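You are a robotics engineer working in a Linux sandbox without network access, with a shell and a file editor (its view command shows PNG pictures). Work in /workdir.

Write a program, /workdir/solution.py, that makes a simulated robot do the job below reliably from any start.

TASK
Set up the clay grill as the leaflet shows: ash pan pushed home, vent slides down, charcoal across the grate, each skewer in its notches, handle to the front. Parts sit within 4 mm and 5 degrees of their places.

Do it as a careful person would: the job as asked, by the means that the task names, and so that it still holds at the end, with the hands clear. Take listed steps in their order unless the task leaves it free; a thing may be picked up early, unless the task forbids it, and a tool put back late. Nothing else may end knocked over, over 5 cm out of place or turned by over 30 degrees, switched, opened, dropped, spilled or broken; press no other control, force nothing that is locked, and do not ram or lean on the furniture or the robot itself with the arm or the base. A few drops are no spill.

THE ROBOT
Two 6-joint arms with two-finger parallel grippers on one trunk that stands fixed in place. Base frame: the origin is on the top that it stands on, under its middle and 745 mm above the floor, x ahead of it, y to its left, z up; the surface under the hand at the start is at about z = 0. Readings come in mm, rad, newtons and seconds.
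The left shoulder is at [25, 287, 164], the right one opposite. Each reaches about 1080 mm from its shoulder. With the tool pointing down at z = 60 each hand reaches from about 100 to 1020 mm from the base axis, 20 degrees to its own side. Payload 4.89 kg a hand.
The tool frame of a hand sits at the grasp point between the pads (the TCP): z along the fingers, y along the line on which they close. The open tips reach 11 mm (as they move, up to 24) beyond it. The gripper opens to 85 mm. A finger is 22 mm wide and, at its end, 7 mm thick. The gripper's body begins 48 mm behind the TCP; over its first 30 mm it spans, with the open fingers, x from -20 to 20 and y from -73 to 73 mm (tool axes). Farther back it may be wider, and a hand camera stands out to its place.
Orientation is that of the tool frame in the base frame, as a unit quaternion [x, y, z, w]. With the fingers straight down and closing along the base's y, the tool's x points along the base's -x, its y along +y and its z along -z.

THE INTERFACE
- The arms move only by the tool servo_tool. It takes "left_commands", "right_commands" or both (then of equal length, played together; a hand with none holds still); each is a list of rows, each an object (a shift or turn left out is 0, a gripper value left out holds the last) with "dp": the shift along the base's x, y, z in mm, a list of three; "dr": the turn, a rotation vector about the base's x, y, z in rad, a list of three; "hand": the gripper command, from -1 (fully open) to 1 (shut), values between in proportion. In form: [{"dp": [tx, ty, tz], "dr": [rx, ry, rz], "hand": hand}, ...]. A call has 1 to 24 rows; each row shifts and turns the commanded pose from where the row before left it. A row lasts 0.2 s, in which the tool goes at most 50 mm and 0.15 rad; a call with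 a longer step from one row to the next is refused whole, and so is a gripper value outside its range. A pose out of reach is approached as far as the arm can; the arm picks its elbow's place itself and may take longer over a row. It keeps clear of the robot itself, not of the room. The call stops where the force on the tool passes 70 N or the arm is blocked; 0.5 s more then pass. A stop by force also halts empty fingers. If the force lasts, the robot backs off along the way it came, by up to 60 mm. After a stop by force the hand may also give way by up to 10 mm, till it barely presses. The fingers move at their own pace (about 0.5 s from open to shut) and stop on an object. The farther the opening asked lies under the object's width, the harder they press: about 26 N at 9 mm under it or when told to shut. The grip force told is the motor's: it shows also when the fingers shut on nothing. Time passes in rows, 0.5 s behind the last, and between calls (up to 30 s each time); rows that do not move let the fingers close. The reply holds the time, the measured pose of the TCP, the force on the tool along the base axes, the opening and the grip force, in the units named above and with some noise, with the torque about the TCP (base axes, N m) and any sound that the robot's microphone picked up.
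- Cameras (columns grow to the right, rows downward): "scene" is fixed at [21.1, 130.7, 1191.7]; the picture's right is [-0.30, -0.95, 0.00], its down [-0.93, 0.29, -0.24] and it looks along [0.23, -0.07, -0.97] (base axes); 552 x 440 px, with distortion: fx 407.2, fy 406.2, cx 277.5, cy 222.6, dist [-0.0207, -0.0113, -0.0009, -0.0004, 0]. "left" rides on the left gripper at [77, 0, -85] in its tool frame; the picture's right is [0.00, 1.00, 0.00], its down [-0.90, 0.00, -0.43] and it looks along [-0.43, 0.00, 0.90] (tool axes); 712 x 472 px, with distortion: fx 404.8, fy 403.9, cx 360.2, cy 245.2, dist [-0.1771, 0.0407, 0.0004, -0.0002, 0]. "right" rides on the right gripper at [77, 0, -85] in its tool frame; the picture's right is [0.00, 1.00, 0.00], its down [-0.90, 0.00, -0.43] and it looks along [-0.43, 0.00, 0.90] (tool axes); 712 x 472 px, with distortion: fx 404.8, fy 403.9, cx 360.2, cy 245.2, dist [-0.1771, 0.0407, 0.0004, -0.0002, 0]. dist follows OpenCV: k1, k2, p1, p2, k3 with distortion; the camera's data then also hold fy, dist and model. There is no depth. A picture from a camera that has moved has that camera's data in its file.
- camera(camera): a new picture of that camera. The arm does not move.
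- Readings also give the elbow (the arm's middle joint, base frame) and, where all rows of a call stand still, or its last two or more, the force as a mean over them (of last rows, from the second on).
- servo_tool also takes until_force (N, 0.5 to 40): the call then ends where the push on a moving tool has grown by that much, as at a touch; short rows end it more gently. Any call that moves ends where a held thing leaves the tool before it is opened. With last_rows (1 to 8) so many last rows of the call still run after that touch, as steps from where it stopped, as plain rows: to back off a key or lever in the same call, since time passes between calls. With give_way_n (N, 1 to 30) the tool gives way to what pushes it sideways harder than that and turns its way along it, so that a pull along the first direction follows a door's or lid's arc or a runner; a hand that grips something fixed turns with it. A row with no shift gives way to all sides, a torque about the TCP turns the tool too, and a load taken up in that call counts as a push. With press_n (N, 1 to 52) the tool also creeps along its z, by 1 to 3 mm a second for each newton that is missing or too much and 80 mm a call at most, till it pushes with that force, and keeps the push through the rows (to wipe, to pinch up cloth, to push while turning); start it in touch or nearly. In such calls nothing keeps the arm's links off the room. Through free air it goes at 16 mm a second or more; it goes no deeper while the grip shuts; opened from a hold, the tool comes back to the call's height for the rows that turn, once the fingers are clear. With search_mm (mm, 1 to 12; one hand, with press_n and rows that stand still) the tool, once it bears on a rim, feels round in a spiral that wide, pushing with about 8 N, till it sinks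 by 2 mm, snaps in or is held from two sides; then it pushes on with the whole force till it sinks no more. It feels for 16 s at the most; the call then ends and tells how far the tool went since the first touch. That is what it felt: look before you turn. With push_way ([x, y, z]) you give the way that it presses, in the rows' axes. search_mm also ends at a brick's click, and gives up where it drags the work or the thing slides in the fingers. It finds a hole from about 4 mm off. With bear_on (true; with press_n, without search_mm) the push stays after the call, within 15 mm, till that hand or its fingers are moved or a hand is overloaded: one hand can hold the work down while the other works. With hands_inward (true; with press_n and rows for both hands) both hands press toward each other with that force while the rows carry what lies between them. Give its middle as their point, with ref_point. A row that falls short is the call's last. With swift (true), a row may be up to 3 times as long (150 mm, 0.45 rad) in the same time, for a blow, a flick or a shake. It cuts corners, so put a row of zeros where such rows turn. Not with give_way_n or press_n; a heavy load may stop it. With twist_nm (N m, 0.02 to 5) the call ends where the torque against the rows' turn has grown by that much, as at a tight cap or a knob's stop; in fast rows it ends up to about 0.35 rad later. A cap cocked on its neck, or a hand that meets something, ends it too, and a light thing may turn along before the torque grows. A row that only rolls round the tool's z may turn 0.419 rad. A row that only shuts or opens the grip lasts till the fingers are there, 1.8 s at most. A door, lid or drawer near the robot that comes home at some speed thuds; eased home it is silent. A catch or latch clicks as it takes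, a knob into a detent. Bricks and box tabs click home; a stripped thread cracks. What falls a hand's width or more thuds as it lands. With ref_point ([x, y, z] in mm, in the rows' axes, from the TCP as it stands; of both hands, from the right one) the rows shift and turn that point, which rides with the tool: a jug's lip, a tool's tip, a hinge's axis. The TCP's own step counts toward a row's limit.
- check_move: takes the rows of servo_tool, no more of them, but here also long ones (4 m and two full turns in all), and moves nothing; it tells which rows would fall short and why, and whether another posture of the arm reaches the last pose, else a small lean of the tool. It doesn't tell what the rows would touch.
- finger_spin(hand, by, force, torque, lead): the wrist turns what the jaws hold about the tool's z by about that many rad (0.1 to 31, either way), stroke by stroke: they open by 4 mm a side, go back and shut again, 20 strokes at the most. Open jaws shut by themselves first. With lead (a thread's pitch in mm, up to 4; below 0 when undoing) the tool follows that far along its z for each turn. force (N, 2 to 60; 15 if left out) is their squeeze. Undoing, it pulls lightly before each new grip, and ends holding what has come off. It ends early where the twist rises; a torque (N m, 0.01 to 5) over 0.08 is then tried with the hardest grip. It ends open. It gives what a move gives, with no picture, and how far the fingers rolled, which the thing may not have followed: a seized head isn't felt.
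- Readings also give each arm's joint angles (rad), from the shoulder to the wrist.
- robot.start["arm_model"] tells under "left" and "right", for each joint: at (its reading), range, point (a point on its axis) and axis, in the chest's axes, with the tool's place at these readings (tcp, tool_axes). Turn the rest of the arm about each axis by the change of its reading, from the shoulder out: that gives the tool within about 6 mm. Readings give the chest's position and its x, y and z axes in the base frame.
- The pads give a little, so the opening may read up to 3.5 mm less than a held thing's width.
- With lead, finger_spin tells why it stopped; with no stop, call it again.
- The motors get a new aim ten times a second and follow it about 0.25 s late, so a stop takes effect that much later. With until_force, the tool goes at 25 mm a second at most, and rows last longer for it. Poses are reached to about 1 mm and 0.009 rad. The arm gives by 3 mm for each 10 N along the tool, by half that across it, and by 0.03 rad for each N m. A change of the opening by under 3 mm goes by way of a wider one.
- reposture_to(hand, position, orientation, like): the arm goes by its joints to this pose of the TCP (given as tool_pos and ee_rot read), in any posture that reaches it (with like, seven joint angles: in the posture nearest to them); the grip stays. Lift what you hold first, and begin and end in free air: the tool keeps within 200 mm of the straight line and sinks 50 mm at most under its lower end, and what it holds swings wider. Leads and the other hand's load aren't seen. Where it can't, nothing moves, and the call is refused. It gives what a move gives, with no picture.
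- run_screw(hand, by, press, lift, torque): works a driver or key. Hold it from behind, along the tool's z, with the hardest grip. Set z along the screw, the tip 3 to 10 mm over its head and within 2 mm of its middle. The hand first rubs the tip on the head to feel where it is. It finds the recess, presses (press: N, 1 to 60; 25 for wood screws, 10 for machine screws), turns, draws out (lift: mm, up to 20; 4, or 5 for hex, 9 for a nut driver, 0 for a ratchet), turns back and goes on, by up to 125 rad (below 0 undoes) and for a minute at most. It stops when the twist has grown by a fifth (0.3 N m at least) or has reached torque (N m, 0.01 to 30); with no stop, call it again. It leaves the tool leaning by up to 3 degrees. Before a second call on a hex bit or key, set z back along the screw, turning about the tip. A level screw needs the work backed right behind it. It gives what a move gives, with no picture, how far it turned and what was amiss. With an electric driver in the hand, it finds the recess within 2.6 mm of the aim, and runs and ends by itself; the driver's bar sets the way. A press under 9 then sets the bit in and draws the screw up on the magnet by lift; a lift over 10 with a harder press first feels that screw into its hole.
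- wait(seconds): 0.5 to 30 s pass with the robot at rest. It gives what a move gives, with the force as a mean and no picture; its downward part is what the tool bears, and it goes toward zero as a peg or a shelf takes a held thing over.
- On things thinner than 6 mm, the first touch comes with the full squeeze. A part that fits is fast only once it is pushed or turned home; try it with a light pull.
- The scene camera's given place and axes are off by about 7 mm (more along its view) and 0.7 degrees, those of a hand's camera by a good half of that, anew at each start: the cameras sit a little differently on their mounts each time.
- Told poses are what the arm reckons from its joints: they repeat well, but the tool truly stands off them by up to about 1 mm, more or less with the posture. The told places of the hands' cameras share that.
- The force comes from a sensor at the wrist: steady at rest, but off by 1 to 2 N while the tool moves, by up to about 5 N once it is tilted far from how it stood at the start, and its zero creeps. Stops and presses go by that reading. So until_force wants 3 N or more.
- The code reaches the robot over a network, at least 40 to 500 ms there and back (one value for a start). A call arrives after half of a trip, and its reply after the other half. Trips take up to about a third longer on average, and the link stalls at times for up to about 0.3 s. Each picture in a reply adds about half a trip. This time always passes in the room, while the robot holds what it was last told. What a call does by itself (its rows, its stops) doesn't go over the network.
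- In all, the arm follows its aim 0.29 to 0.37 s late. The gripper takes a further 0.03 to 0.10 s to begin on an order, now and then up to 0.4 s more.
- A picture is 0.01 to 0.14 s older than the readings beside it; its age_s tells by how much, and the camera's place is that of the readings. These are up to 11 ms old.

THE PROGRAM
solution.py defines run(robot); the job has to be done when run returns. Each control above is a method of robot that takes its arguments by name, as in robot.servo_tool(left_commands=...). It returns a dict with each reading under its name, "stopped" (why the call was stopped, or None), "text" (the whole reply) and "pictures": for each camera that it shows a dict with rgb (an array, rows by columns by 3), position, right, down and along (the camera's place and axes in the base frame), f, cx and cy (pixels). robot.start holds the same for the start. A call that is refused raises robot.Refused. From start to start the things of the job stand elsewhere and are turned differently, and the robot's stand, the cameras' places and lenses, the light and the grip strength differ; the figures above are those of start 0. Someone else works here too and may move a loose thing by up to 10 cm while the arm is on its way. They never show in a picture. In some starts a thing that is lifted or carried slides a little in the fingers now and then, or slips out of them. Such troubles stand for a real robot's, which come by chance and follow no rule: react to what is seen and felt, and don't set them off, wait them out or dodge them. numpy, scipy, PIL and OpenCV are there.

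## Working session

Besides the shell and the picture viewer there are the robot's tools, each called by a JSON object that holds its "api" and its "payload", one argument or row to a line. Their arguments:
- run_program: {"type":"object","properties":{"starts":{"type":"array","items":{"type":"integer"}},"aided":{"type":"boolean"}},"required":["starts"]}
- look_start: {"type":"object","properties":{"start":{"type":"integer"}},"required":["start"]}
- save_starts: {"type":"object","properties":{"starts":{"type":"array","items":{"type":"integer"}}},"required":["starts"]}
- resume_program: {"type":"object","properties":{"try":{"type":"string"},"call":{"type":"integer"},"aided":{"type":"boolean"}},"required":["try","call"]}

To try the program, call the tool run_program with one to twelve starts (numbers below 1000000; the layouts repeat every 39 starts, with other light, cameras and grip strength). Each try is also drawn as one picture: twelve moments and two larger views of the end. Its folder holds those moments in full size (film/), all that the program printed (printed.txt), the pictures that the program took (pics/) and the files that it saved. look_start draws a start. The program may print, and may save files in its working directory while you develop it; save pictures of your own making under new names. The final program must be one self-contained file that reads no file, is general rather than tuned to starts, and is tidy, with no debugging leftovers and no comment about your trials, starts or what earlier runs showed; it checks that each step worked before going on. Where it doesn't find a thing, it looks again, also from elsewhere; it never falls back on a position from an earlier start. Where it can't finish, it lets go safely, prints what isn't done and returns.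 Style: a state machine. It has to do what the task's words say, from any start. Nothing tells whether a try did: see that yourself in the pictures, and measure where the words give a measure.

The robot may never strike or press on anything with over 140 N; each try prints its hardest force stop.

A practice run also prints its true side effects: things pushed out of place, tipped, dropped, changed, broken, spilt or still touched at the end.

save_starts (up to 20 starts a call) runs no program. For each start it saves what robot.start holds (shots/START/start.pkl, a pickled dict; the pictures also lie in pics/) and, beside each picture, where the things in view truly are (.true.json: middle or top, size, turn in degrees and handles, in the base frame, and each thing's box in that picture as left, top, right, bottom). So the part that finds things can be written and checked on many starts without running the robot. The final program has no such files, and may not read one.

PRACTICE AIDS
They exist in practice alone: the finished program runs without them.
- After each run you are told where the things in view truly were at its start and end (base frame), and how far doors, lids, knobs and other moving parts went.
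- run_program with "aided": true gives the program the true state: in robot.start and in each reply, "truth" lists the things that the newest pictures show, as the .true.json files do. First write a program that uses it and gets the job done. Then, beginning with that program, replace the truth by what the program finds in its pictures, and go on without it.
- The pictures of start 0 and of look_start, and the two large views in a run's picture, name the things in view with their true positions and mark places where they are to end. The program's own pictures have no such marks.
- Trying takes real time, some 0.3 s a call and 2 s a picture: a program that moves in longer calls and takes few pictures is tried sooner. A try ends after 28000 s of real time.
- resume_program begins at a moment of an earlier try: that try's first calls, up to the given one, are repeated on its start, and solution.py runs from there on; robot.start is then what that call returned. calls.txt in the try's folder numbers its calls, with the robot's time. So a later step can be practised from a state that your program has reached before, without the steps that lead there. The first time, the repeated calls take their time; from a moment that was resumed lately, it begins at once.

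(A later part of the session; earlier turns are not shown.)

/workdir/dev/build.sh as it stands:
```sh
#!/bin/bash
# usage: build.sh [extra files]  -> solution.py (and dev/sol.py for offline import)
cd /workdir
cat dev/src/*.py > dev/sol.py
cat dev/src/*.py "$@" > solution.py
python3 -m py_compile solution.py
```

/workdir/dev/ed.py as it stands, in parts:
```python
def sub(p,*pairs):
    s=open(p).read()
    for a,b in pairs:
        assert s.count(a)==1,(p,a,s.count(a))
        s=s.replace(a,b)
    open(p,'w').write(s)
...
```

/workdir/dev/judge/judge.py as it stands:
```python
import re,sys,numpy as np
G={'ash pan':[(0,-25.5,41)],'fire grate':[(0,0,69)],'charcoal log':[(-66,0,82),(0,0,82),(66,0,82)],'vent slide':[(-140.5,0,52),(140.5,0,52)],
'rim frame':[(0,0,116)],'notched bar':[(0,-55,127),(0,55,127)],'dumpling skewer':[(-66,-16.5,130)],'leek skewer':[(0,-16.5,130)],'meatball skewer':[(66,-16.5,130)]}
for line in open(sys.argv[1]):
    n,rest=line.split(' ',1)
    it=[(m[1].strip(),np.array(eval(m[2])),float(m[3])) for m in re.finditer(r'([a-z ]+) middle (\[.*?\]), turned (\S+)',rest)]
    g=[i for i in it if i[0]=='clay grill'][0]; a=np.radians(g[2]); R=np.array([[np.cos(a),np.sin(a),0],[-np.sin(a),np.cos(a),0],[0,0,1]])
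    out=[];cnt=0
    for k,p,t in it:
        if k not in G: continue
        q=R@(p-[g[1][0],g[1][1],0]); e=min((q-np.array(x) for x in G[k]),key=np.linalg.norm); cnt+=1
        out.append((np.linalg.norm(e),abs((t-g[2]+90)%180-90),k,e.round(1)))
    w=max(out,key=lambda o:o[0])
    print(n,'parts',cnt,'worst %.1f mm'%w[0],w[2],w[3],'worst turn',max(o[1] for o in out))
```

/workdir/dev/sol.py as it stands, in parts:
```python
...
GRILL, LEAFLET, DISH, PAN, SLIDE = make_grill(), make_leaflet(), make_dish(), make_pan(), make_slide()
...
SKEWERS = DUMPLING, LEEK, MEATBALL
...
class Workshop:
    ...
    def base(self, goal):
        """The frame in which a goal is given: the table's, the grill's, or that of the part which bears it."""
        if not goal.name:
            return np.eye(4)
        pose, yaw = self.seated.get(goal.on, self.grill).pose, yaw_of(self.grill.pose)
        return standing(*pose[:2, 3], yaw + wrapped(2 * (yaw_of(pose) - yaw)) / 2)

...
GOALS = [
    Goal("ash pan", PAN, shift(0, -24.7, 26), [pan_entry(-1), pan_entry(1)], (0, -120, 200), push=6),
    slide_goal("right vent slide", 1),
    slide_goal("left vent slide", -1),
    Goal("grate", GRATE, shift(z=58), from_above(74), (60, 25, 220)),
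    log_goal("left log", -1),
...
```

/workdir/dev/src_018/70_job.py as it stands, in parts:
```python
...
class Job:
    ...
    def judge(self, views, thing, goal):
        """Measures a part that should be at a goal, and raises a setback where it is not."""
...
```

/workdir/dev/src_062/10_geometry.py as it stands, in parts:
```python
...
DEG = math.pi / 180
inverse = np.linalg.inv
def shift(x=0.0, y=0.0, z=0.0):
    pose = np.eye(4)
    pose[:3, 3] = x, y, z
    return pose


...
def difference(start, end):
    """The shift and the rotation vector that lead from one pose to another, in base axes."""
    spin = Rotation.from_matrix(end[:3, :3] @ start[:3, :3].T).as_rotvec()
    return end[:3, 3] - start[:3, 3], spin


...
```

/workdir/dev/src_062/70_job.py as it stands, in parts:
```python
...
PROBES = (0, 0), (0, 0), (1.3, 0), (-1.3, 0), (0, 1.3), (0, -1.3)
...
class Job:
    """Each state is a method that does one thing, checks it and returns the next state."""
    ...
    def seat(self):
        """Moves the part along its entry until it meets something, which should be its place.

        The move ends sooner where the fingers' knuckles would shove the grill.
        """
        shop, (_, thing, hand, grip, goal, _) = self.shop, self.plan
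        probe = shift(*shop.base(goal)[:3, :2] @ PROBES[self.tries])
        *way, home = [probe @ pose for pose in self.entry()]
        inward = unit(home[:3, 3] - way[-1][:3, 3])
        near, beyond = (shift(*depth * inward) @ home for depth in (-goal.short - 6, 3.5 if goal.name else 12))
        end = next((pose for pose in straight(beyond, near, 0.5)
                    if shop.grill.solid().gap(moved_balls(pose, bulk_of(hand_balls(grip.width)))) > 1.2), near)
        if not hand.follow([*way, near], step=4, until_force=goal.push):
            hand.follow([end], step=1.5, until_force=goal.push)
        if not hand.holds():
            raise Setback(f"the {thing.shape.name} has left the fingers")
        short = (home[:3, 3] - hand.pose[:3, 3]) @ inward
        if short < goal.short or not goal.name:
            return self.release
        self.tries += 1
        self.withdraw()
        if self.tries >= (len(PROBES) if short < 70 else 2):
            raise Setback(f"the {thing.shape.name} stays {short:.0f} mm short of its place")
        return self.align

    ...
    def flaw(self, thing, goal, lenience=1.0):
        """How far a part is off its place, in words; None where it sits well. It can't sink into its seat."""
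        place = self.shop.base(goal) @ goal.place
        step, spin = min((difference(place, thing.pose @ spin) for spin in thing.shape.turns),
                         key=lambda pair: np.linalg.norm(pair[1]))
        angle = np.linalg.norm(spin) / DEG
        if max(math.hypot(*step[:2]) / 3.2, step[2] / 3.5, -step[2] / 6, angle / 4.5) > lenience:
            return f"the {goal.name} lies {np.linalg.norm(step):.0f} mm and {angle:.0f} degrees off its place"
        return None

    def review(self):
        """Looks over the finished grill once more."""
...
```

```bash
cd /workdir/dev; cat misplace2.py misplace3.py; sed -n 140,348p src/62_plan.py
```

```text
del GOALS[7:]
del GOALS[0:3]
_off={'left log':standing(-66,0,8*DEG)@shift(66),'right log':shift(-2,4.6),'middle log':standing(4,-2,-9*DEG)}
_entry=Job.entry
def _entry2(job):
    g=job.plan.goal;e=_entry(job)
    if g.name in _off and not job.rejected[g.name]:
        B=job.shop.base(g);return [B@_off[g.name]@inverse(B)@p for p in e]
    return e
Job.entry=_entry2


del GOALS[8:]
del GOALS[:7]
_offs=[shift(7.5),shift(y=6),shift(-6,-5),standing(0,0,4*DEG),shift(y=-7),standing(-10,3,-3*DEG),shift(-5),standing(3,5,2.5*DEG)]
_entry=Job.entry
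def _entry2(job):
    g=job.plan.goal;e=_entry(job)
    if g.name and not job.rejected[g.name]:
        k=int(job.robot.start['left_tool_pos'][0]*10+job.robot.start['right_tool_pos'][1]*10)%len(_offs)
        print('offset',k)
        B=job.shop.base(g);return [shift(z=2)@B@_offs[k]@inverse(B)@p for p in e]
    return e
Job.entry=_entry2
GOALS[0]=GOALS[0]._replace(short=GOALS[0].short+1.5)

def fits(gap, grip):
    """Whether the fingers' gap is that of a grip on its thing."""
    return max(grip.width - 3.5, 1) < gap < grip.width + 2


def backed(tool, distance=STANDOFF):
    return tool @ shift(z=-distance)


def lift_off(arm, solid, thing, grip):
    """The tool poses on which a thing comes clear: straight up or, under an overhang, aside first; or None."""
    tool, skin = thing.pose @ grip.tool, moved_balls(thing.pose, thing.shape.skin)
    space = Space(arm, solid, None, [grip.width], moved_balls(inverse(tool), skin))
    best, most = None, -2.5
    for x, y in SIDESTEPS:
        rise = next((z for z in np.arange(LIFT, 120, 10) if solid.gap(moved_balls(shift(x, y, z), skin)) > 8), LIFT)
        way = [step @ tool for step in (shift(z=4), shift(x, y, 4), shift(x, y, rise))]
        room = space.least(stepwise(way, 4), most)
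        if room > most + 0.5:
            best, most = way, room
        if most > 2:
            break
    return best


def pick_room(arm, solid, thing, grip):
    """The free room of a grip on a thing, and the tool poses that belong to it."""
    tool = thing.pose @ grip.tool
    poses = [tool, backed(tool, 15), backed(tool, 40), shift(z=LIFT) @ tool, backed(tool)]
    room = Space(arm, solid, None, (grip.width, grip.opening)).least(poses[:4])
    if room > 0:
        room = min(room, Space(arm, solid + thing.solid(), None, (FULL_GAP,)).clearance(poses[4]))
    return room, poses


def place_room(arm, solid, loose, grip, goal, base):
    """The free room for a grip on the way into a goal; the part itself only minds loose things."""
    parts = entry_poses(goal, base)
    parts[-1] = shift(z=goal.short - 1 if goal.name and goal.short > 5 else 0) @ parts[-1]
    way = stepwise(parts, 35)[::-1]
    poses = [part @ grip.tool for part in way] + [backed(parts[-1] @ grip.tool)]
    room = Space(arm, solid, None, (grip.width, grip.release)).least(poses, -3.0)
    return min(room, *(loose.gap(moved_balls(part, goal.shape.balls)) for part in way)), poses


def crowding(room):
    """The cost of having little room."""
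    return 12 / (1 + room)


class Planner:
    """Chooses the part, the hand and the grip for a goal, or a move that makes it possible."""

    def __init__(self, shop):
        self.shop = shop
        self.failures = Counter()

    def shun(self, plan):
        """Makes a grip that has failed dearer."""
        self.failures[plan.hand, id(plan.grip)] += 1

    def grips(self, shape, choice=GRIPS):
        """Each hand with each grip on a shape, and what that costs in itself."""
        return [(grip.cost + 3 * self.failures[hand, id(grip)], hand, grip)
                for hand, grip in itertools.product(self.shop.hands, choice.get(shape, ()))]

    def bother(self, hand, poses):
        """The cost of keeping the other arm clear while a hand goes through some poses; None where it can't be."""
        joints = next(self.shop.parks(self.shop.other(hand), [poses[0], *poses[-2:]]), None)
        return None if joints is None else 4 * (joints[0] > PARKS[0][0])

    def takes(self, thing, grips, *without):
        """Those of some grips by which a thing can be taken where it stands, with their poses."""
        solid = self.shop.room(thing, *without)
        for cost, hand, grip in grips:
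            room, poses = pick_room(hand.arm, solid, thing, grip)
            if room > 1.5 and (bother := self.bother(hand, poses)) is not None:
                blind = solid.crossed(moved(poses[2], CAMERA_MOUNT[:3, 3]), poses[0][None, :3, 3])[0]
                yield cost + crowding(room) + bother + 3 * blind, hand, grip, poses

    def puts(self, thing, hand, grip, goal, *without):
        """The ways in which a grip can bring a thing to a goal: cost, turned goal and poses."""
        shop = self.shop
        solid, base = shop.room(thing, *without), shop.base(goal)
        loose = MAST + union(other.solid() for other in shop.loose() if other not in (thing, *without))
        for spin, entry in itertools.product(thing.shape.turns, goal.entries):
            turned = goal._replace(place=goal.place @ spin, entries=[entry])
            room, poses = place_room(hand.arm, solid, loose, grip, turned, base)
            if room > 0.5 and (bother := self.bother(hand, poses)) is not None:
                yield crowding(room) + bother, turned, poses

    def plans(self, thing, takes, goal):
        for cost, hand, grip, first in takes:
            for more, turned, second in self.puts(thing, hand, grip, goal):
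                swing = np.abs(hand.arm.solve(first[0]) - hand.arm.solve(second[0])).max()
                yield Plan(cost + more + swing / 4, thing, hand, grip, turned, first)

    def cheapest(self, plans):
        """The cheapest plan for which there is a way to carry the thing."""
        for plan in sorted(plans, key=lambda plan: plan.cost)[:12]:
            arm, solid = plan.hand.arm, self.shop.room(plan.thing)
            load = moved_balls(inverse(plan.grip.tool), plan.thing.shape.balls)
            hover = entry_poses(plan.goal, self.shop.base(plan.goal))[0] @ plan.grip.tool
            if self.shop.in_slot(plan.thing):
                return plan
            lift = lift_off(arm, solid, plan.thing, plan.grip)
            if lift and Space(arm, solid, None, [plan.grip.width], load).route(lift[-1], hover):
                return plan
        return None

    def direct(self, things, goal):
        return self.cheapest(plan for thing in things
                             for plan in self.plans(thing, self.takes(thing, self.grips(thing.shape)), goal))

    def drag(self, thing, goal):
        """A plan that slides a thing the last bit to its place or, where it lies on an edge, to just over it."""
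        own, height = inverse(self.shop.base(goal)) @ thing.pose, goal.place[2, 3]
        over = own @ inverse(standing(*own[:2, 3], yaw_of(own), height)) if own[2, 3] > height + 3.5 else shift()
        goal = goal._replace(entries=[[over, over]], short=0, nudge=0)
        plans = [plan for plan in self.plans(thing, self.takes(thing, self.grips(thing.shape, DRAGS)), goal)
                 if apart(thing.pose, self.shop.base(goal) @ plan.goal.place)[1] < 20 * DEG]
        return min(plans, key=lambda plan: plan.cost, default=None)

    def spots(self, thing, near):
        """Goals on free places of the table, the nearest first."""
        shop, shape = self.shop, thing.shape
        lanes = union(lane for part, lane in LANES.items() if part is not shape and shop.loose(part))
        taken = (shop.solid(thing) + union(dish.solid() for dish in shop.all(DISH)) + MAST + shop.unknown
                 + lanes.at(shop.grill.pose))
        (x0, y0), (x1, y1) = (200, shop.extent[0, 1]), shop.extent[1] - (60, 0)
        points = itertools.product(np.arange(x0, x1, 40), np.arange(y0, y1, 40))
        for x, y in sorted(points, key=lambda point: math.dist(point, near[:2])):
            for yaw in np.arange(0, 360 // len(shape.turns), 30) * DEG:
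                pose = standing(x, y, yaw, shape.height)
                balls = moved_balls(pose, shape.balls)
                inside = ((balls[:, :2] > (x0, y0)) & (balls[:, :2] < (x1, y1))).all()
                if inside and taken.gap(balls) > 20:
                    tips = [pose @ tip @ inverse(pose) for tip in TIPS.get(shape, ()) if thing.pose[2, 2] < 0.7]
                    yield Goal(None, shape, pose, [[shift(z=25) @ way, way] for way in (shift(), *tips)], short=10)

    def detour(self, thing, takes, goal=None):
        """A plan that sets a thing down where it is out of the way, or from where it can go to a goal."""
        takes = sorted(takes, key=lambda take: take[0])
        seating = sorted((cost + more, hand.name, id(grip), hand, grip)
                         for cost, hand, grip in (self.grips(thing.shape) if goal else ())
                         for more, *_ in self.puts(thing, hand, grip, goal))
        seating = [(cost, hand, grip) for cost, _, _, hand, grip in seating]
        if not takes or goal and not seating:
            return None
        found = []
        for spot in self.spots(thing, thing.pose[:3, 3]):
            later = next(self.takes(Placed(thing.shape, spot.place), seating or self.grips(thing.shape), thing), None)
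            plan = later and next(self.plans(thing, takes, spot), None)
            if plan:
                found.append(plan._replace(cost=plan.cost + later[0]))
            if len(found) == 25:
                break
        return self.cheapest(found)

    def blockers(self, thing, goal):
        """The loose things without which a thing could be taken and brought to its goal."""
        shop, grips = self.shop, self.grips(thing.shape)
        others = [other for other in shop.loose() if other is not thing and other.shape in GRIPS]
        places = thing.pose[:3, 3], entry_poses(goal, shop.grill.pose)[0][:3, 3]
        others.sort(key=lambda other: min(math.dist(other.pose[:3, 3], place) for place in places))

        def works(without):
            return any(self.takes(thing, grips, *without)) and any(
                any(self.puts(thing, hand, grip, goal, *without)) for _, hand, grip in grips)

        if not works(others):
            return []
        for other in others[::-1]:
            if works([each for each in others if each is not other]):
                others.remove(other)
        return others

    def push_needed(self):
        """The side from which the leaflet has to be pushed to leave the ash pan's lane, and how far."""
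        grill, leaflet = self.shop.grill, self.shop.leaflet
        side = math.copysign(1, moved(inverse(leaflet.pose), grill.pose[:3, 3])[0])
        lane = LANES[PAN].at(inverse(leaflet.pose) @ grill.pose)
        return side, next((far for far in range(0, 60, 3)
                           if lane.gap(moved_balls(shift(-side * far), LEAFLET.balls)) > 0), 60)

    def next_move(self, goal):
        """The plan that brings a goal nearer: straight in, by way of a new grip, or after clearing the way."""
        things = self.shop.loose(goal.shape)
        places = [(self.shop.grill.pose @ each.place)[:2, 3] for each in GOALS if each.shape is goal.shape]
        things = [thing for thing in things
                  if any(math.dist(thing.pose[:2, 3], place) < 70 for place in places)] or things
        plan = self.direct(things, goal)
        for thing in things:
            plan = plan or self.detour(thing, self.takes(thing, self.grips(thing.shape)), goal)
        for thing in things:
            for other in () if plan else self.blockers(thing, goal):
                plan = plan or self.detour(other, self.takes(other, self.grips(other.shape)))
        return plan

    def set_down(self, plan):
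        """A plan that brings the thing in the hand to a free place on the table."""
        hand, thing = plan.hand, plan.thing
        grip = plan.grip._replace(tool=inverse(hand.load.pose))
        for spot in self.spots(thing, hand.pose[:3, 3]):
            for _, goal, poses in self.puts(thing, hand, grip, spot):
                if self.shop.space(hand, PARKS[1]).route(hand.aim, poses[-2]):
                    return plan._replace(goal=goal)
        return None
```

```bash
cd /workdir/dev; python3 - <<'EOF'
from ed import sub
sub('src/70_job.py',
('''        """How far a part is off its place, in words; None where it sits well. It can't sink into its seat."""
        place = self.shop.base(goal) @ goal.place
        step, spin = min((difference(place, thing.pose @ spin) for spin in thing.shape.turns),
                         key=lambda pair: np.linalg.norm(pair[1]))
        angle = np.linalg.norm(spin) / DEG
        if max(math.hypot(*step[:2]) / 3.2, step[2] / 3.5, -step[2] / 6, angle / 4.5) > lenience:
''','''        """How far a part is off its place, in words; None where it sits well.

        A part can't sink into its seat, and nothing guides a skewer along its stick.
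        """
        own = inverse(self.shop.base(goal)) @ thing.pose
        step, spin = min((difference(goal.place, own @ spin) for spin in thing.shape.turns),
                         key=lambda pair: np.linalg.norm(pair[1]))
        angle, along = np.linalg.norm(spin) / DEG, abs(step[1]) * (thing.shape in SKEWERS)
        if max(math.hypot(*step[:2]) / 3.2, along / 2.5, step[2] / 3.5, -step[2] / 6, angle / 4.5) > lenience:
'''),
('''        if self.tries >= (len(PROBES) if short < 70 else 2):''','''        if self.tries >= (2 if thing.shape is PAN else len(PROBES)):'''))
EOF
grep -n "def difference" -A6 src/10_geometry.py
cat > misplace4.py <<'EOF'


del GOALS[:7]
_off={'dumpling skewer':shift(y=3.3),'leek skewer':shift(y=-3.3),'meatball skewer':shift(y=-4)}
_entry=Job.entry
def _entry2(job):
    g=job.plan.goal;e=_entry(job)
    if g.name in _off and not job.rejected[g.name]:
        B=job.shop.base(g);return [B@_off[g.name]@inverse(B)@p for p in e]
    return e
Job.entry=_entry2
EOF
cd ..; bash dev/build.sh dev/debug.py dev/misplace4.py; grep -h "not seated, try" -B3 runs/0[45]*/log.txt runs/06*/log.txt | grep "stop:" | wc -l; for f in runs/05*/log.txt runs/06*/log.txt; do awk '/PLAN/{p=$0} /not seated, try/{ if (p ~ /ash pan at/) print FILENAME, $0}' $f; done | head -20
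```

```text
60:def difference(start, end):
61-    """The shift and the rotation vector that lead from one pose to another, in base axes."""
62-    spin = Rotation.from_matrix(end[:3, :3] @ start[:3, :3].T).as_rotvec()
63-    return end[:3, 3] - start[:3, 3], spin
64-
65-
66-def apart(first, second):
97
runs/055_start140/log.txt     not seated, try 1
runs/060_start156/log.txt     not seated, try 1
runs/060_start156/log.txt     not seated, try 2
runs/060_start156/log.txt     not seated, try 3
runs/060_start156/log.txt     not seated, try 4
runs/060_start156/log.txt     not seated, try 5
runs/060_start156/log.txt     not seated, try 1
runs/060_start156/log.txt     not seated, try 2
runs/060_start175/log.txt     not seated, try 1
```

{"api": "run_program", "payload": {
  "starts": [164,170,152],
  "aided": true
}}

```text
start 164: the program ran to its end; ended at 792 s after 441 calls; force stops 0; side effects: none; picture: runs/064_start164/film.png
truly, at the start (base frame, mm): clay grill middle [457.0, 32.0, 58.0], turned -91.0 degrees; ash pan middle [265.0, 53.0, 15.0], turned -101.0 degrees; fire grate middle [214.0, 296.0, 11.0], turned -110.0 degrees; charcoal log middle [235.0, -151.0, 18.0], turned 58.0 degrees; charcoal log middle [201.0, -307.0, 18.0], turned -84.0 degrees; charcoal log middle [323.0, -470.0, 18.0], turned 19.0 degrees; vent slide middle [337.0, -124.0, 22.0], turned -51.0 degrees; vent slide middle [417.0, -145.0, 22.0], turned -179.0 degrees; rim frame middle [442.0, 351.0, 13.0], turned -101.0 degrees; notched bar middle [563.0, 326.0, 8.0], turned -88.0 degrees; notched bar middle [645.0, -237.0, 8.0], turned 100.0 degrees; dumpling skewer middle [425.0, -305.0, 18.0], turned -91.0 degrees; leek skewer middle [424.0, -357.0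, 16.0], turned -91.0 degrees; meatball skewer middle [426.0, -253.0, 18.0], turned -91.0 degrees; leaflet middle [692.0, 311.0, 133.0], turned -92.0 degrees; square dish middle [426.0, -305.0, 6.0], turned -91.0 degrees
truly, at the end (base frame, mm): clay grill middle [457.0, 32.0, 58.0], turned -91.0 degrees; ash pan middle [265.0, 53.0, 15.0], turned -101.0 degrees; fire grate middle [214.0, 296.0, 11.0], turned -110.0 degrees; charcoal log middle [235.0, -151.0, 18.0], turned 58.0 degrees; charcoal log middle [201.0, -307.0, 18.0], turned -84.0 degrees; charcoal log middle [323.0, -470.0, 18.0], turned 19.0 degrees; vent slide middle [337.0, -124.0, 22.0], turned -51.0 degrees; vent slide middle [417.0, -145.0, 22.0], turned -179.0 degrees; rim frame middle [457.0, 32.0, 116.0], turned -91.0 degrees; notched bar middle [511.0, 31.0, 127.0], turned -91.0 degrees; notched bar middle [402.0, 33.0, 127.0], turned 89.0 degrees; dumpling skewer middle [440.0, 98.0, 130.0], turned -92.0 degrees; leek skewer middle [439.0, 33.0, 130.0], turned -91.0 degrees; meatball skewer middle [438.0, -33.0, 130.0], turned -91.0 degrees
Setback: the dumpling skewer lies 5 mm and 0 degrees off its place
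Setback: the fingers read 28.1 mm on the dumpling skewer
Setback: the fingers read 28.1 mm on the dumpling skewer
Setback: the fingers read 28.1 mm on the dumpling skewer
Setback: the fingers read 28.1 mm on the dumpling skewer
Setback: the fingers read 28.1 mm on the dumpling skewer
Setback: the fingers read 28.1 mm on the dumpling skewer
Setback: the leek skewer lies 4 mm and 0 degrees off its place
Setback: the meatball skewer lies 4 mm and 0 degrees off its place
The grill is set up.
calls 441 pics 113 time 791.7 cpu 129.072910332

start 170: the program ran to its end; ended at 768 s after 381 calls; force stops 0; side effects: none; picture: runs/064_start170/film.png
truly, at the start (base frame, mm): clay grill middle [442.0, -261.0, 58.0], turned -88.0 degrees; ash pan middle [253.0, -249.0, 15.0], turned -110.0 degrees; fire grate middle [183.0, 13.0, 11.0], turned -77.0 degrees; charcoal log middle [267.0, -413.0, 18.0], turned -111.0 degrees; charcoal log middle [179.0, -537.0, 18.0], turned 98.0 degrees; charcoal log middle [327.0, -595.0, 18.0], turned 154.0 degrees; vent slide middle [341.0, -496.0, 22.0], turned -125.0 degrees; vent slide middle [432.0, -461.0, 22.0], turned 114.0 degrees; rim frame middle [375.0, 50.0, 13.0], turned -83.0 degrees; notched bar middle [500.0, 68.0, 8.0], turned -86.0 degrees; notched bar middle [620.0, -393.0, 8.0], turned -70.0 degrees; dumpling skewer middle [495.0, -629.0, 18.0], turned -94.0 degrees; leek skewer middle [491.0, -681.0, 16.0], turned -94.0 degrees; meatball skewer middle [498.0, -577.0, 18.0], turned -94.0 degrees; leaflet middle [676.0, -14.0, 133.0], turned -90.0 degrees
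truly, at the end (base frame, mm): clay grill middle [442.0, -261.0, 58.0], turned -88.0 degrees; ash pan middle [253.0, -249.0, 15.0], turned -110.0 degrees; fire grate middle [183.0, 13.0, 11.0], turned -77.0 degrees; charcoal log middle [267.0, -413.0, 18.0], turned -111.0 degrees; charcoal log middle [179.0, -537.0, 18.0], turned 98.0 degrees; charcoal log middle [327.0, -595.0, 18.0], turned 154.0 degrees; vent slide middle [341.0, -496.0, 22.0], turned -125.0 degrees; vent slide middle [432.0, -461.0, 22.0], turned 114.0 degrees; rim frame middle [443.0, -261.0, 116.0], turned -88.0 degrees; notched bar middle [389.0, -264.0, 127.0], turned -88.0 degrees; notched bar middle [498.0, -260.0, 127.0], turned -88.0 degrees; dumpling skewer middle [423.0, -197.0, 130.0], turned -88.0 degrees; leek skewer middle [425.0, -262.0, 130.0], turned -88.0 degrees; meatball skewer middle [427.0, -328.0, 130.0], turned -88.0 degrees; pine panel middle [406.0, 450.0, 78.0], turned -90.0 degrees; pine panel middle [450.0, 450.0, 78.0], turned -90.0 degrees
Setback: the dumpling skewer lies 4 mm and 0 degrees off its place
Setback: the fingers read 28.0 mm on the dumpling skewer
Setback: the fingers read 28.0 mm on the dumpling skewer
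Setback: the fingers read 28.0 mm on the dumpling skewer
Setback: the leek skewer lies 5 mm and 1 degrees off its place
Setback: the meatball skewer lies 3 mm and 0 degrees off its place
The grill is set up.
calls 381 pics 93 time 767.8 cpu 92.383752796

start 152: the program ran to its end; ended at 940 s after 497 calls; force stops 0; side effects: none; picture: runs/064_start152/film.png
truly, at the start (base frame, mm): clay grill middle [450.0, 14.0, 58.0], turned -92.0 degrees; ash pan middle [252.0, 64.0, 15.0], turned -82.0 degrees; fire grate middle [184.0, 288.0, 11.0], turned -96.0 degrees; charcoal log middle [157.0, -147.0, 18.0], turned 98.0 degrees; charcoal log middle [285.0, -104.0, 18.0], turned -97.0 degrees; vent slide middle [275.0, -181.0, 22.0], turned -58.0 degrees; vent slide middle [436.0, -167.0, 22.0], turned 115.0 degrees; rim frame middle [445.0, 300.0, 13.0], turned -94.0 degrees; notched bar middle [557.0, 330.0, 8.0], turned -90.0 degrees; notched bar middle [564.0, -114.0, 8.0], turned -91.0 degrees; dumpling skewer middle [439.0, -304.0, 18.0], turned -90.0 degrees; leek skewer middle [394.0, -451.0, 11.0], turned 2.0 degrees; meatball skewer middle [438.0, -252.0, 18.0], turned -90.0 degrees; leaflet middle [675.0, 253.0, 133.0], turned -90.0 degrees; square dish middle [440.0, -304.0, 6.0], turned -90.0 degrees
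truly, at the end (base frame, mm): clay grill middle [450.0, 14.0, 58.0], turned -92.0 degrees; ash pan middle [252.0, 64.0, 15.0], turned -82.0 degrees; fire grate middle [184.0, 288.0, 11.0], turned -96.0 degrees; charcoal log middle [157.0, -147.0, 18.0], turned 98.0 degrees; charcoal log middle [285.0, -104.0, 18.0], turned -97.0 degrees; charcoal log middle [265.0, -438.0, 18.0], turned -34.0 degrees; vent slide middle [275.0, -181.0, 22.0], turned -58.0 degrees; vent slide middle [436.0, -167.0, 22.0], turned 115.0 degrees; rim frame middle [450.0, 14.0, 116.0], turned -92.0 degrees; notched bar middle [396.0, 16.0, 127.0], turned -92.0 degrees; notched bar middle [505.0, 11.0, 127.0], turned -92.0 degrees; dumpling skewer middle [440.0, 79.0, 130.0], turned -92.0 degrees; leek skewer middle [432.0, 15.0, 130.0], turned -92.0 degrees; meatball skewer middle [430.0, -51.0, 130.0], turned -92.0 degrees
Setback: the dumpling skewer lies 4 mm and 0 degrees off its place
Setback: the fingers read 28.1 mm on the dumpling skewer
Setback: the fingers read 28.1 mm on the dumpling skewer
Setback: the fingers read 28.1 mm on the dumpling skewer
Setback: the fingers read 28.1 mm on the dumpling skewer
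Setback: the fingers read 28.1 mm on the dumpling skewer
Setback: the fingers read 28.1 mm on the dumpling skewer
Setback: the fingers read 28.1 mm on the dumpling skewer
Setback: the fingers read 28.1 mm on the dumpling skewer
Setback: the fingers read 28.1 mm on the dumpling skewer
Setback: the leek skewer lies 4 mm and 0 degrees off its place
Setback: the meatball skewer lies 4 mm and 0 degrees off its place
Not done: dumpling skewer
calls 497 pics 129 time 939.9 cpu 134.571305352
```

```bash
cd /workdir; sed -n 1,99p dev/src/40_hand.py; grep -A22 "Setback: the dumpling skewer lies" runs/064_start152/log.txt | cut -c1-200 | head -30; echo; for k in dumpling leek meatball; do echo $k; grep -h -A4 "PLAN $k" runs/05*/log.txt runs/06*/log.txt | grep "^    gap" | awk '{print $2}' | sort -n | uniq -c | tr '\n' ';'; echo; done
```

```text
# ---------------------------------------------------------------------------------- moving a hand

MARGIN = 18.0


class Setback(Exception):
    """A step has not gone as planned; the job may still go on."""


class Hand:
    """One arm with its gripper and its camera."""

    def __init__(self, robot, name):
        self.robot, self.name = robot, name
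        self.arm = Linkage(robot.start, name)
        self.mount = Placed(None, CAMERA_MOUNT)
        self.load, self.held_gap = None, 0.0
        self.read(robot.start)
        self.aim = self.pose

    def read(self, reply):
        self.pose = shift(*reply[self.name + "_tool_pos"])
        self.pose[:3, :3] = Rotation.from_quat(reply[self.name + "_ee_rot"]).as_matrix()
        self.joints = joint_angles(reply, self.name)
        self.gap = reply[self.name + "_finger_gap"]
        self.squeeze = reply[self.name + "_grasp_force"]

    def send(self, rows, **options):
        reply = self.robot.servo_tool(**{self.name + "_commands": rows}, **options)
        self.read(reply)
        return reply["stopped"]

    def follow(self, path, step=40.0, spin=0.12, **options):
        """Goes through the poses. Returns why it stopped short of the last, or None."""
        poses = [self.aim]
        for goal in path:
            start = poses[-1]
            distance, angle = apart(start, goal)
            count = max(1, math.ceil(distance / step), math.ceil(angle / spin))
            poses += [between(start, goal, (i + 1) / count) for i in range(count)]
        for first in range(0, len(poses) - 1, 24):
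            part = poses[first:first + 25]
            steps = [difference(*pair) for pair in zip(part, part[1:])]
            stop = self.send([{"dp": dp.tolist(), "dr": dr.tolist()} for dp, dr in steps], **options)
            distance, angle = apart(self.pose, part[-1])
            if stop or distance > 6 or angle > 0.06:
                self.aim = self.pose
                return stop or "the arm fell short"
            self.aim = part[-1]
        return None

    def move(self, path, **options):
        """Goes through the poses, where nothing should be in the way."""
        stop = self.follow(path, **options)
        if stop:
            raise Setback(f"the {self.name} hand stopped on its way: {stop}")
        step, spin = difference(self.aim, self.pose)
        aim = turn(spin * (np.abs(spin) > 0.009), 1) @ self.aim
        aim[:3, 3] = self.aim[:3, 3] + step * (np.abs(step) > 1.0)
        self.aim = aim

    def feel_to(self, path, step, target):
        """Goes through the poses slowly, and no farther than to a touch."""
        stop = self.follow(path, step=step, until_force=7)
        if stop and apart(self.pose, path[-1])[0] > 3:
            raise Setback(f"the {self.name} hand stopped before {target}: {stop}")

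    def set_gap(self, gap):
        self.send([{"hand": float(np.clip(1 - 2 * gap / FULL_GAP, -1, 1))}])

    def pinch(self, width):
        """Closes the fingers on soft food, just so far that they hold it without a dent."""
        for gap in width - np.arange(0.8, 3.4, 0.5):
            self.set_gap(gap + 6)
            self.set_gap(gap)
            if self.squeeze > 2.4:
                break

    def is_at(self, joints):
        return np.abs(joints - self.joints).max() < 0.1

    def holds(self):
        """Whether the fingers press on something between them."""
        return self.gap > 1 and self.squeeze > 0.6

    def balls(self, joints):
        hand = moved_balls(self.arm.tool(joints), bulk_of(hand_balls(FULL_GAP)))
        return np.vstack(self.arm.balls(joints) + [hand])


class Space:
    """What an arm has to keep clear of: the things in the room, the other arm and itself."""

    def __init__(self, arm, solid, other, gaps, load=None):
        self.arm, self.solid, self.other, self.load = arm, solid, other, load
        self.hand = np.vstack([hand_balls(gap) for gap in gaps])

Setback: the dumpling skewer lies 4 mm and 0 degrees off its place
    fit v[37] rim frame s=0.98 last=[0.98, 213.03] d=[-0.5  0.2 -1.5] r=[0. 0. 0.] vs truth [-0.5 -0.7 -1.3] yaw -0.1 tilt 0.1/0
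[139 t=273] sight_grill up to v37 [] []
[139 t=273] PLAN dumpling skewer at [456.3  79.1 130. ] -> dumpling skewer left lean 0 x [-0. -1. -0.] open 42 cost 1.5 cpu 3.4
    fit v[38] dumpling skewer s=0.97 last=[0.97, 99.02] d=[-0.2  0.1  0.2] r=[-0.  -0.   0.1] vs truth [-0.4 -0.2  0.2] yaw -0.1 tilt 0.2/23
    fit v[38, 39] dumpling skewer s=0.94 last=[0.9, 89.0] d=[-0.4  0.1  1.4] r=[-0.   0.  -0.1] vs truth [-0.8 -0.1  1.7] yaw -0.2 tilt 0.2/23
Setback: the fingers read 28.1 mm on the dumpling skewer
    fit v[40] rim frame s=0.96 last=[0.96, 189.08] d=[ 0.3 -0.1 -1.6] r=[-0.   0.  -0.1] vs truth [-0.2 -0.8 -1.4] yaw -0.2 tilt 0.1/0
[155 t=306] sight_grill up to v40 [] ['dumpling skewer']
    fit v[41, 42, 43, 44] rim frame s=0.93 last=[0.94, 361.61] d=[-0.1  0.3 -0.2] r=[ 0.  0. -0.] vs truth [-0.4 -0.6 -0. ] yaw -0.2 tilt 0.1/0
    fit v[41, 42, 43, 44] ash pan s=0.79 last=[0.87, 101.84] d=[-0.1  0.1  0.2] r=[0.  0.  0.1] vs truth [-0.3 -0.1  0.2] yaw 0.6 tilt 0.0/0
    fit v[41, 42, 43, 44] rim frame s=0.95 last=[0.97, 353.54] d=[ 0.1 -0.  -0.2] r=[ 0.2 -0.2  0. ] vs truth [-0.4 -0.6 -0. ] yaw -0.2 tilt 0.3/0
    fit v[41, 42, 43, 44] notched bar s=0.93 last=[0.76, 246.2] d=[-0.1 -0.7  0.5] r=[ 0.1 -0.2 -0. ] vs truth [ 0.3 -0.3  0.1] yaw -0.3 tilt 0.7/0
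    fit v[41, 42, 43, 44] notched bar s=0.96 last=[0.86, 235.73] d=[ 0.1 -0.4  0.8] r=[ 0.2  0.  -0. ] vs truth [-0.6  0.2  0.2] yaw -0.2 tilt 0.3/0
[163 t=314] inspect up to v44 ['dumpling skewer vs truth [-0.3  0.2  0.1] yaw 0.0 tilt 1.2/23'] []
   found [('dumpli', 456, 80, -92)] cpu 5.2
[163 t=314] PLAN dumpling skewer at [456.1  79.7 130.2] -> dumpling skewer left lean 0 x [-0.  1. -0.] open 42 cost 1.5 cpu 3.4
    fit v[45] dumpling skewer s=0.97 last=[0.97, 103.44] d=[ 0.9 -0.1  4. ] r=[-0.9 -1.1  0.1] vs truth [0.6 0.1 3.8] yaw 0.1 tilt 2.5/23
    fit v[45, 46] dumpling skewer s=0.94 last=[0.89, 105.04] d=[0.2 0.1 0.3] r=[-0.9 -2.1 -0. ] vs truth [0.8 0.2 3.5] yaw 0.0 tilt 4.4/23
Setback: the fingers read 28.1 mm on the dumpling skewer
    fit v[47] rim frame s=0.97 last=[0.97, 188.25] d=[-0.5 -0.5 -1.7] r=[-0.  0.  0.] vs truth [-0.9 -1.  -1.5] yaw -0.1 tilt 0.1/0
[179 t=350] sight_grill up to v47 [] ['dumpling skewer']
    fit v[48, 49, 50, 51] rim frame s=0.94 last=[0.95, 328.9] d=[0.3 0.3 0.4] r=[ 0.   0.  -0.1] vs truth [-0.5 -0.8  0.5] yaw -0.2 tilt 0.1/0

dumpling
      1 24.4;      4 25.8;      6 25.9;     25 26.0;      4 26.1;      1 26.2;      1 26.3;      9 26.4;      6 26.5;      1 27.5;      1 28.0;
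leek
      1 20.3;      2 20.7;      3 20.8;     14 21.1;     20 21.2;     17 21.3;      1 22.4;      1 22.8;      1 22.9;
meatball
      1 23.9;      1 24.8;      1 25.1;      1 25.3;      2 25.5;      3 25.6;      3 25.8;      8 25.9;     25 26.0;     10 26.1;      2 27.5;      1 27.7;
```

```bash
cd /workdir; grep -h -A9 "PLAN \(dumpling\|meatball\|leek\)" runs/05*/log.txt runs/06*/log.txt | grep -A2 "^    gap \(2[78]\|22\)\." | grep -v "rim frame" | cut -c1-150; sed -i 's/< gap < grip.width + 2$/< gap < grip.width + 2.6/' dev/src/62_plan.py; grep -n "grip.width + 2" dev/src/*.py; bash dev/build.sh dev/debug.py dev/misplace4.py
```

```text
    gap 22.8 2.4
    fit v[111] leek skewer held s=0.83 last=[0.83, 79.27] d=[-0.3 -0.1  0. ] r=[ 0.1  0.1 -0.2] vs truth [0.3 0.3 0.4] yaw -0.2 tilt 0.3/22
--
    gap 27.7 4.2
    fit v[124] meatball skewer held s=0.95 last=[0.95, 77.69] d=[ 0.4 -0.2 -0.5] r=[-0.  -0.1 -0.2] vs truth [ 0.5 -0.2  0.8] yaw 0.3 tilt 0.3/22
--
    gap 27.5 7.4
    fit v[82] dumpling skewer held s=0.90 last=[0.9, 96.18] d=[-0.1 -0.3  0.6] r=[-0.2 -0.3 -0.2] vs truth [ 1.7 -0.   3.6] yaw 0.8 tilt 0.6/21
--
    gap 22.9 4.5
    fit v[95] leek skewer held s=0.90 last=[0.9, 84.63] d=[-0.4 -0.   0.7] r=[-0.1 -0.2 -0. ] vs truth [ 0.3 -0.7  0.7] yaw -0.3 tilt 0.2/22
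--
    gap 27.5 7.1
    fit v[108] meatball skewer held s=0.94 last=[0.94, 83.19] d=[ 0.4 -0.  -0.2] r=[ 0.   0.5 -0.3] vs truth [-0.4  0.4  1.1] yaw -0.4 tilt 0.1/67
--
    gap 28.0 9.4
    fit v[62] dumpling skewer held s=0.90 last=[0.9, 93.87] d=[-0.7 -0.2  0.5] r=[ 0.  -0.4 -0.2] vs truth [0.7 0.3 1.8] yaw -0.9 tilt 0.3/27
--
    gap 22.4 3.6
    fit v[75] leek skewer held s=0.84 last=[0.84, 85.53] d=[-0.3 -0.2  0.5] r=[-0.  -0.4  0.2] vs truth [ 0.5 -0.8  1. ] yaw -3.3 tilt 0.3/63
--
    gap 27.5 6.6
    fit v[88] meatball skewer held s=0.80 last=[0.8, 86.5] d=[ 0.2 -0.  -0.4] r=[ 0.1 -0.1  0.3] vs truth [0.3 0.7 0.6] yaw -0.2 tilt 0.1/23
dev/src/62_plan.py:143:    return max(grip.width - 3.5, 1) < gap < grip.width + 2.6
```

{"api": "run_program", "payload": {
  "starts": [164,170,152],
  "aided": true
}}

```text
start 164: the program ran to its end; ended at 493 s after 288 calls; force stops 0; side effects: none; picture: runs/065_start164/film.png
truly, at the start (base frame, mm): clay grill middle [457.0, 32.0, 58.0], turned -91.0 degrees; ash pan middle [265.0, 53.0, 15.0], turned -101.0 degrees; fire grate middle [214.0, 296.0, 11.0], turned -110.0 degrees; charcoal log middle [235.0, -151.0, 18.0], turned 58.0 degrees; charcoal log middle [201.0, -307.0, 18.0], turned -84.0 degrees; charcoal log middle [323.0, -470.0, 18.0], turned 19.0 degrees; vent slide middle [337.0, -124.0, 22.0], turned -51.0 degrees; vent slide middle [417.0, -145.0, 22.0], turned -179.0 degrees; rim frame middle [442.0, 351.0, 13.0], turned -101.0 degrees; notched bar middle [563.0, 326.0, 8.0], turned -88.0 degrees; notched bar middle [645.0, -237.0, 8.0], turned 100.0 degrees; dumpling skewer middle [425.0, -305.0, 18.0], turned -91.0 degrees; leek skewer middle [424.0, -357.0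, 16.0], turned -91.0 degrees; meatball skewer middle [426.0, -253.0, 18.0], turned -91.0 degrees; leaflet middle [692.0, 311.0, 133.0], turned -92.0 degrees; square dish middle [426.0, -305.0, 6.0], turned -91.0 degrees
truly, at the end (base frame, mm): clay grill middle [457.0, 32.0, 58.0], turned -91.0 degrees; ash pan middle [265.0, 53.0, 15.0], turned -101.0 degrees; fire grate middle [214.0, 296.0, 11.0], turned -110.0 degrees; charcoal log middle [235.0, -151.0, 18.0], turned 58.0 degrees; charcoal log middle [201.0, -307.0, 18.0], turned -84.0 degrees; charcoal log middle [323.0, -470.0, 18.0], turned 19.0 degrees; vent slide middle [337.0, -124.0, 22.0], turned -51.0 degrees; vent slide middle [417.0, -145.0, 22.0], turned -179.0 degrees; rim frame middle [457.0, 31.0, 116.0], turned -91.0 degrees; notched bar middle [513.0, 31.0, 127.0], turned -92.0 degrees; notched bar middle [402.0, 33.0, 127.0], turned 89.0 degrees; dumpling skewer middle [442.0, 99.0, 130.0], turned -92.0 degrees; leek skewer middle [439.0, 33.0, 130.0], turned -92.0 degrees; meatball skewer middle [439.0, -33.0, 130.0], turned -92.0 degrees
Setback: the dumpling skewer lies 4 mm and 0 degrees off its place
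Setback: the leek skewer lies 4 mm and 0 degrees off its place
Setback: the meatball skewer lies 4 mm and 0 degrees off its place
The grill is set up.
calls 288 pics 71 time 493.4 cpu 67.29509521

start 170: the program ran to its end; ended at 562 s after 296 calls; force stops 0; side effects: none; picture: runs/065_start170/film.png
truly, at the start (base frame, mm): clay grill middle [442.0, -261.0, 58.0], turned -88.0 degrees; ash pan middle [253.0, -249.0, 15.0], turned -110.0 degrees; fire grate middle [183.0, 13.0, 11.0], turned -77.0 degrees; charcoal log middle [267.0, -413.0, 18.0], turned -111.0 degrees; charcoal log middle [179.0, -537.0, 18.0], turned 98.0 degrees; charcoal log middle [327.0, -595.0, 18.0], turned 154.0 degrees; vent slide middle [341.0, -496.0, 22.0], turned -125.0 degrees; vent slide middle [432.0, -461.0, 22.0], turned 114.0 degrees; rim frame middle [375.0, 50.0, 13.0], turned -83.0 degrees; notched bar middle [500.0, 68.0, 8.0], turned -86.0 degrees; notched bar middle [620.0, -393.0, 8.0], turned -70.0 degrees; dumpling skewer middle [495.0, -629.0, 18.0], turned -94.0 degrees; leek skewer middle [491.0, -681.0, 16.0], turned -94.0 degrees; meatball skewer middle [498.0, -577.0, 18.0], turned -94.0 degrees; leaflet middle [676.0, -14.0, 133.0], turned -90.0 degrees
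truly, at the end (base frame, mm): clay grill middle [442.0, -261.0, 58.0], turned -88.0 degrees; ash pan middle [253.0, -249.0, 15.0], turned -110.0 degrees; fire grate middle [183.0, 13.0, 11.0], turned -77.0 degrees; charcoal log middle [267.0, -413.0, 18.0], turned -111.0 degrees; charcoal log middle [179.0, -537.0, 18.0], turned 98.0 degrees; charcoal log middle [327.0, -595.0, 18.0], turned 154.0 degrees; vent slide middle [341.0, -496.0, 22.0], turned -125.0 degrees; vent slide middle [432.0, -461.0, 22.0], turned 114.0 degrees; rim frame middle [443.0, -261.0, 116.0], turned -88.0 degrees; notched bar middle [389.0, -263.0, 127.0], turned -88.0 degrees; notched bar middle [498.0, -260.0, 127.0], turned -88.0 degrees; dumpling skewer middle [423.0, -196.0, 130.0], turned -88.0 degrees; leek skewer middle [425.0, -261.0, 130.0], turned -88.0 degrees; meatball skewer middle [427.0, -328.0, 130.0], turned -88.0 degrees; pine panel middle [406.0, 450.0, 78.0], turned -90.0 degrees; pine panel middle [450.0, 450.0, 78.0], turned -90.0 degrees
Setback: the dumpling skewer lies 3 mm and 0 degrees off its place
Setback: the leek skewer lies 4 mm and 0 degrees off its place
Setback: the meatball skewer lies 4 mm and 0 degrees off its place
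The grill is set up.
calls 296 pics 71 time 561.6 cpu 54.720144869

start 152: the program ran to its end; ended at 577 s after 311 calls; force stops 0; side effects: none; picture: runs/065_start152/film.png
truly, at the start (base frame, mm): clay grill middle [450.0, 14.0, 58.0], turned -92.0 degrees; ash pan middle [252.0, 64.0, 15.0], turned -82.0 degrees; fire grate middle [184.0, 288.0, 11.0], turned -96.0 degrees; charcoal log middle [157.0, -147.0, 18.0], turned 98.0 degrees; charcoal log middle [285.0, -104.0, 18.0], turned -97.0 degrees; vent slide middle [275.0, -181.0, 22.0], turned -58.0 degrees; vent slide middle [436.0, -167.0, 22.0], turned 115.0 degrees; rim frame middle [445.0, 300.0, 13.0], turned -94.0 degrees; notched bar middle [557.0, 330.0, 8.0], turned -90.0 degrees; notched bar middle [564.0, -114.0, 8.0], turned -91.0 degrees; dumpling skewer middle [439.0, -304.0, 18.0], turned -90.0 degrees; leek skewer middle [394.0, -451.0, 11.0], turned 2.0 degrees; meatball skewer middle [438.0, -252.0, 18.0], turned -90.0 degrees; leaflet middle [675.0, 253.0, 133.0], turned -90.0 degrees; square dish middle [440.0, -304.0, 6.0], turned -90.0 degrees
truly, at the end (base frame, mm): clay grill middle [450.0, 14.0, 58.0], turned -92.0 degrees; ash pan middle [252.0, 64.0, 15.0], turned -82.0 degrees; fire grate middle [184.0, 288.0, 11.0], turned -96.0 degrees; charcoal log middle [157.0, -147.0, 18.0], turned 98.0 degrees; charcoal log middle [285.0, -104.0, 18.0], turned -97.0 degrees; charcoal log middle [265.0, -438.0, 18.0], turned -34.0 degrees; vent slide middle [275.0, -181.0, 22.0], turned -58.0 degrees; vent slide middle [436.0, -167.0, 22.0], turned 115.0 degrees; rim frame middle [450.0, 14.0, 116.0], turned -92.0 degrees; notched bar middle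 [396.0, 16.0, 127.0], turned -92.0 degrees; notched bar middle [505.0, 12.0, 127.0], turned -92.0 degrees; dumpling skewer middle [435.0, 80.0, 130.0], turned -92.0 degrees; leek skewer middle [432.0, 15.0, 130.0], turned -93.0 degrees; meatball skewer middle [430.0, -51.0, 130.0], turned -92.0 degrees
Setback: the dumpling skewer lies 4 mm and 0 degrees off its place
Setback: the leek skewer lies 4 mm and 0 degrees off its place
Setback: the meatball skewer lies 4 mm and 0 degrees off its place
The grill is set up.
calls 311 pics 71 time 577.1 cpu 62.397218631
```

```bash
cd /workdir
cat > dev/misplace5.py <<'EOF'


del GOALS[10:]
del GOALS[4:7]
del GOALS[2]
_off={'ash pan':shift(y=-10),'right vent slide':shift(z=14),'grate':shift(6,0,1),'back bar':shift(5.5,0,0),'front bar':shift(0,6,2)}
_entry=Job.entry
_done=set()
def _entry2(job):
    g=job.plan.goal;e=_entry(job)
    if g.name in _off and g.name not in _done:
        B=job.shop.base(g);o=[B@_off[g.name]@inverse(B)@p for p in e]
        return e[:-1]+o[-1:] if g.shape in (PAN,SLIDE) else o
    return e
Job.entry=_entry2
_rel=Job.release
def _rel2(job):
    _done.add(job.plan.goal.name);return _rel(job)
Job.release=_rel2
EOF
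bash dev/build.sh dev/debug.py dev/misplace5.py
```

```text
(no output)
```

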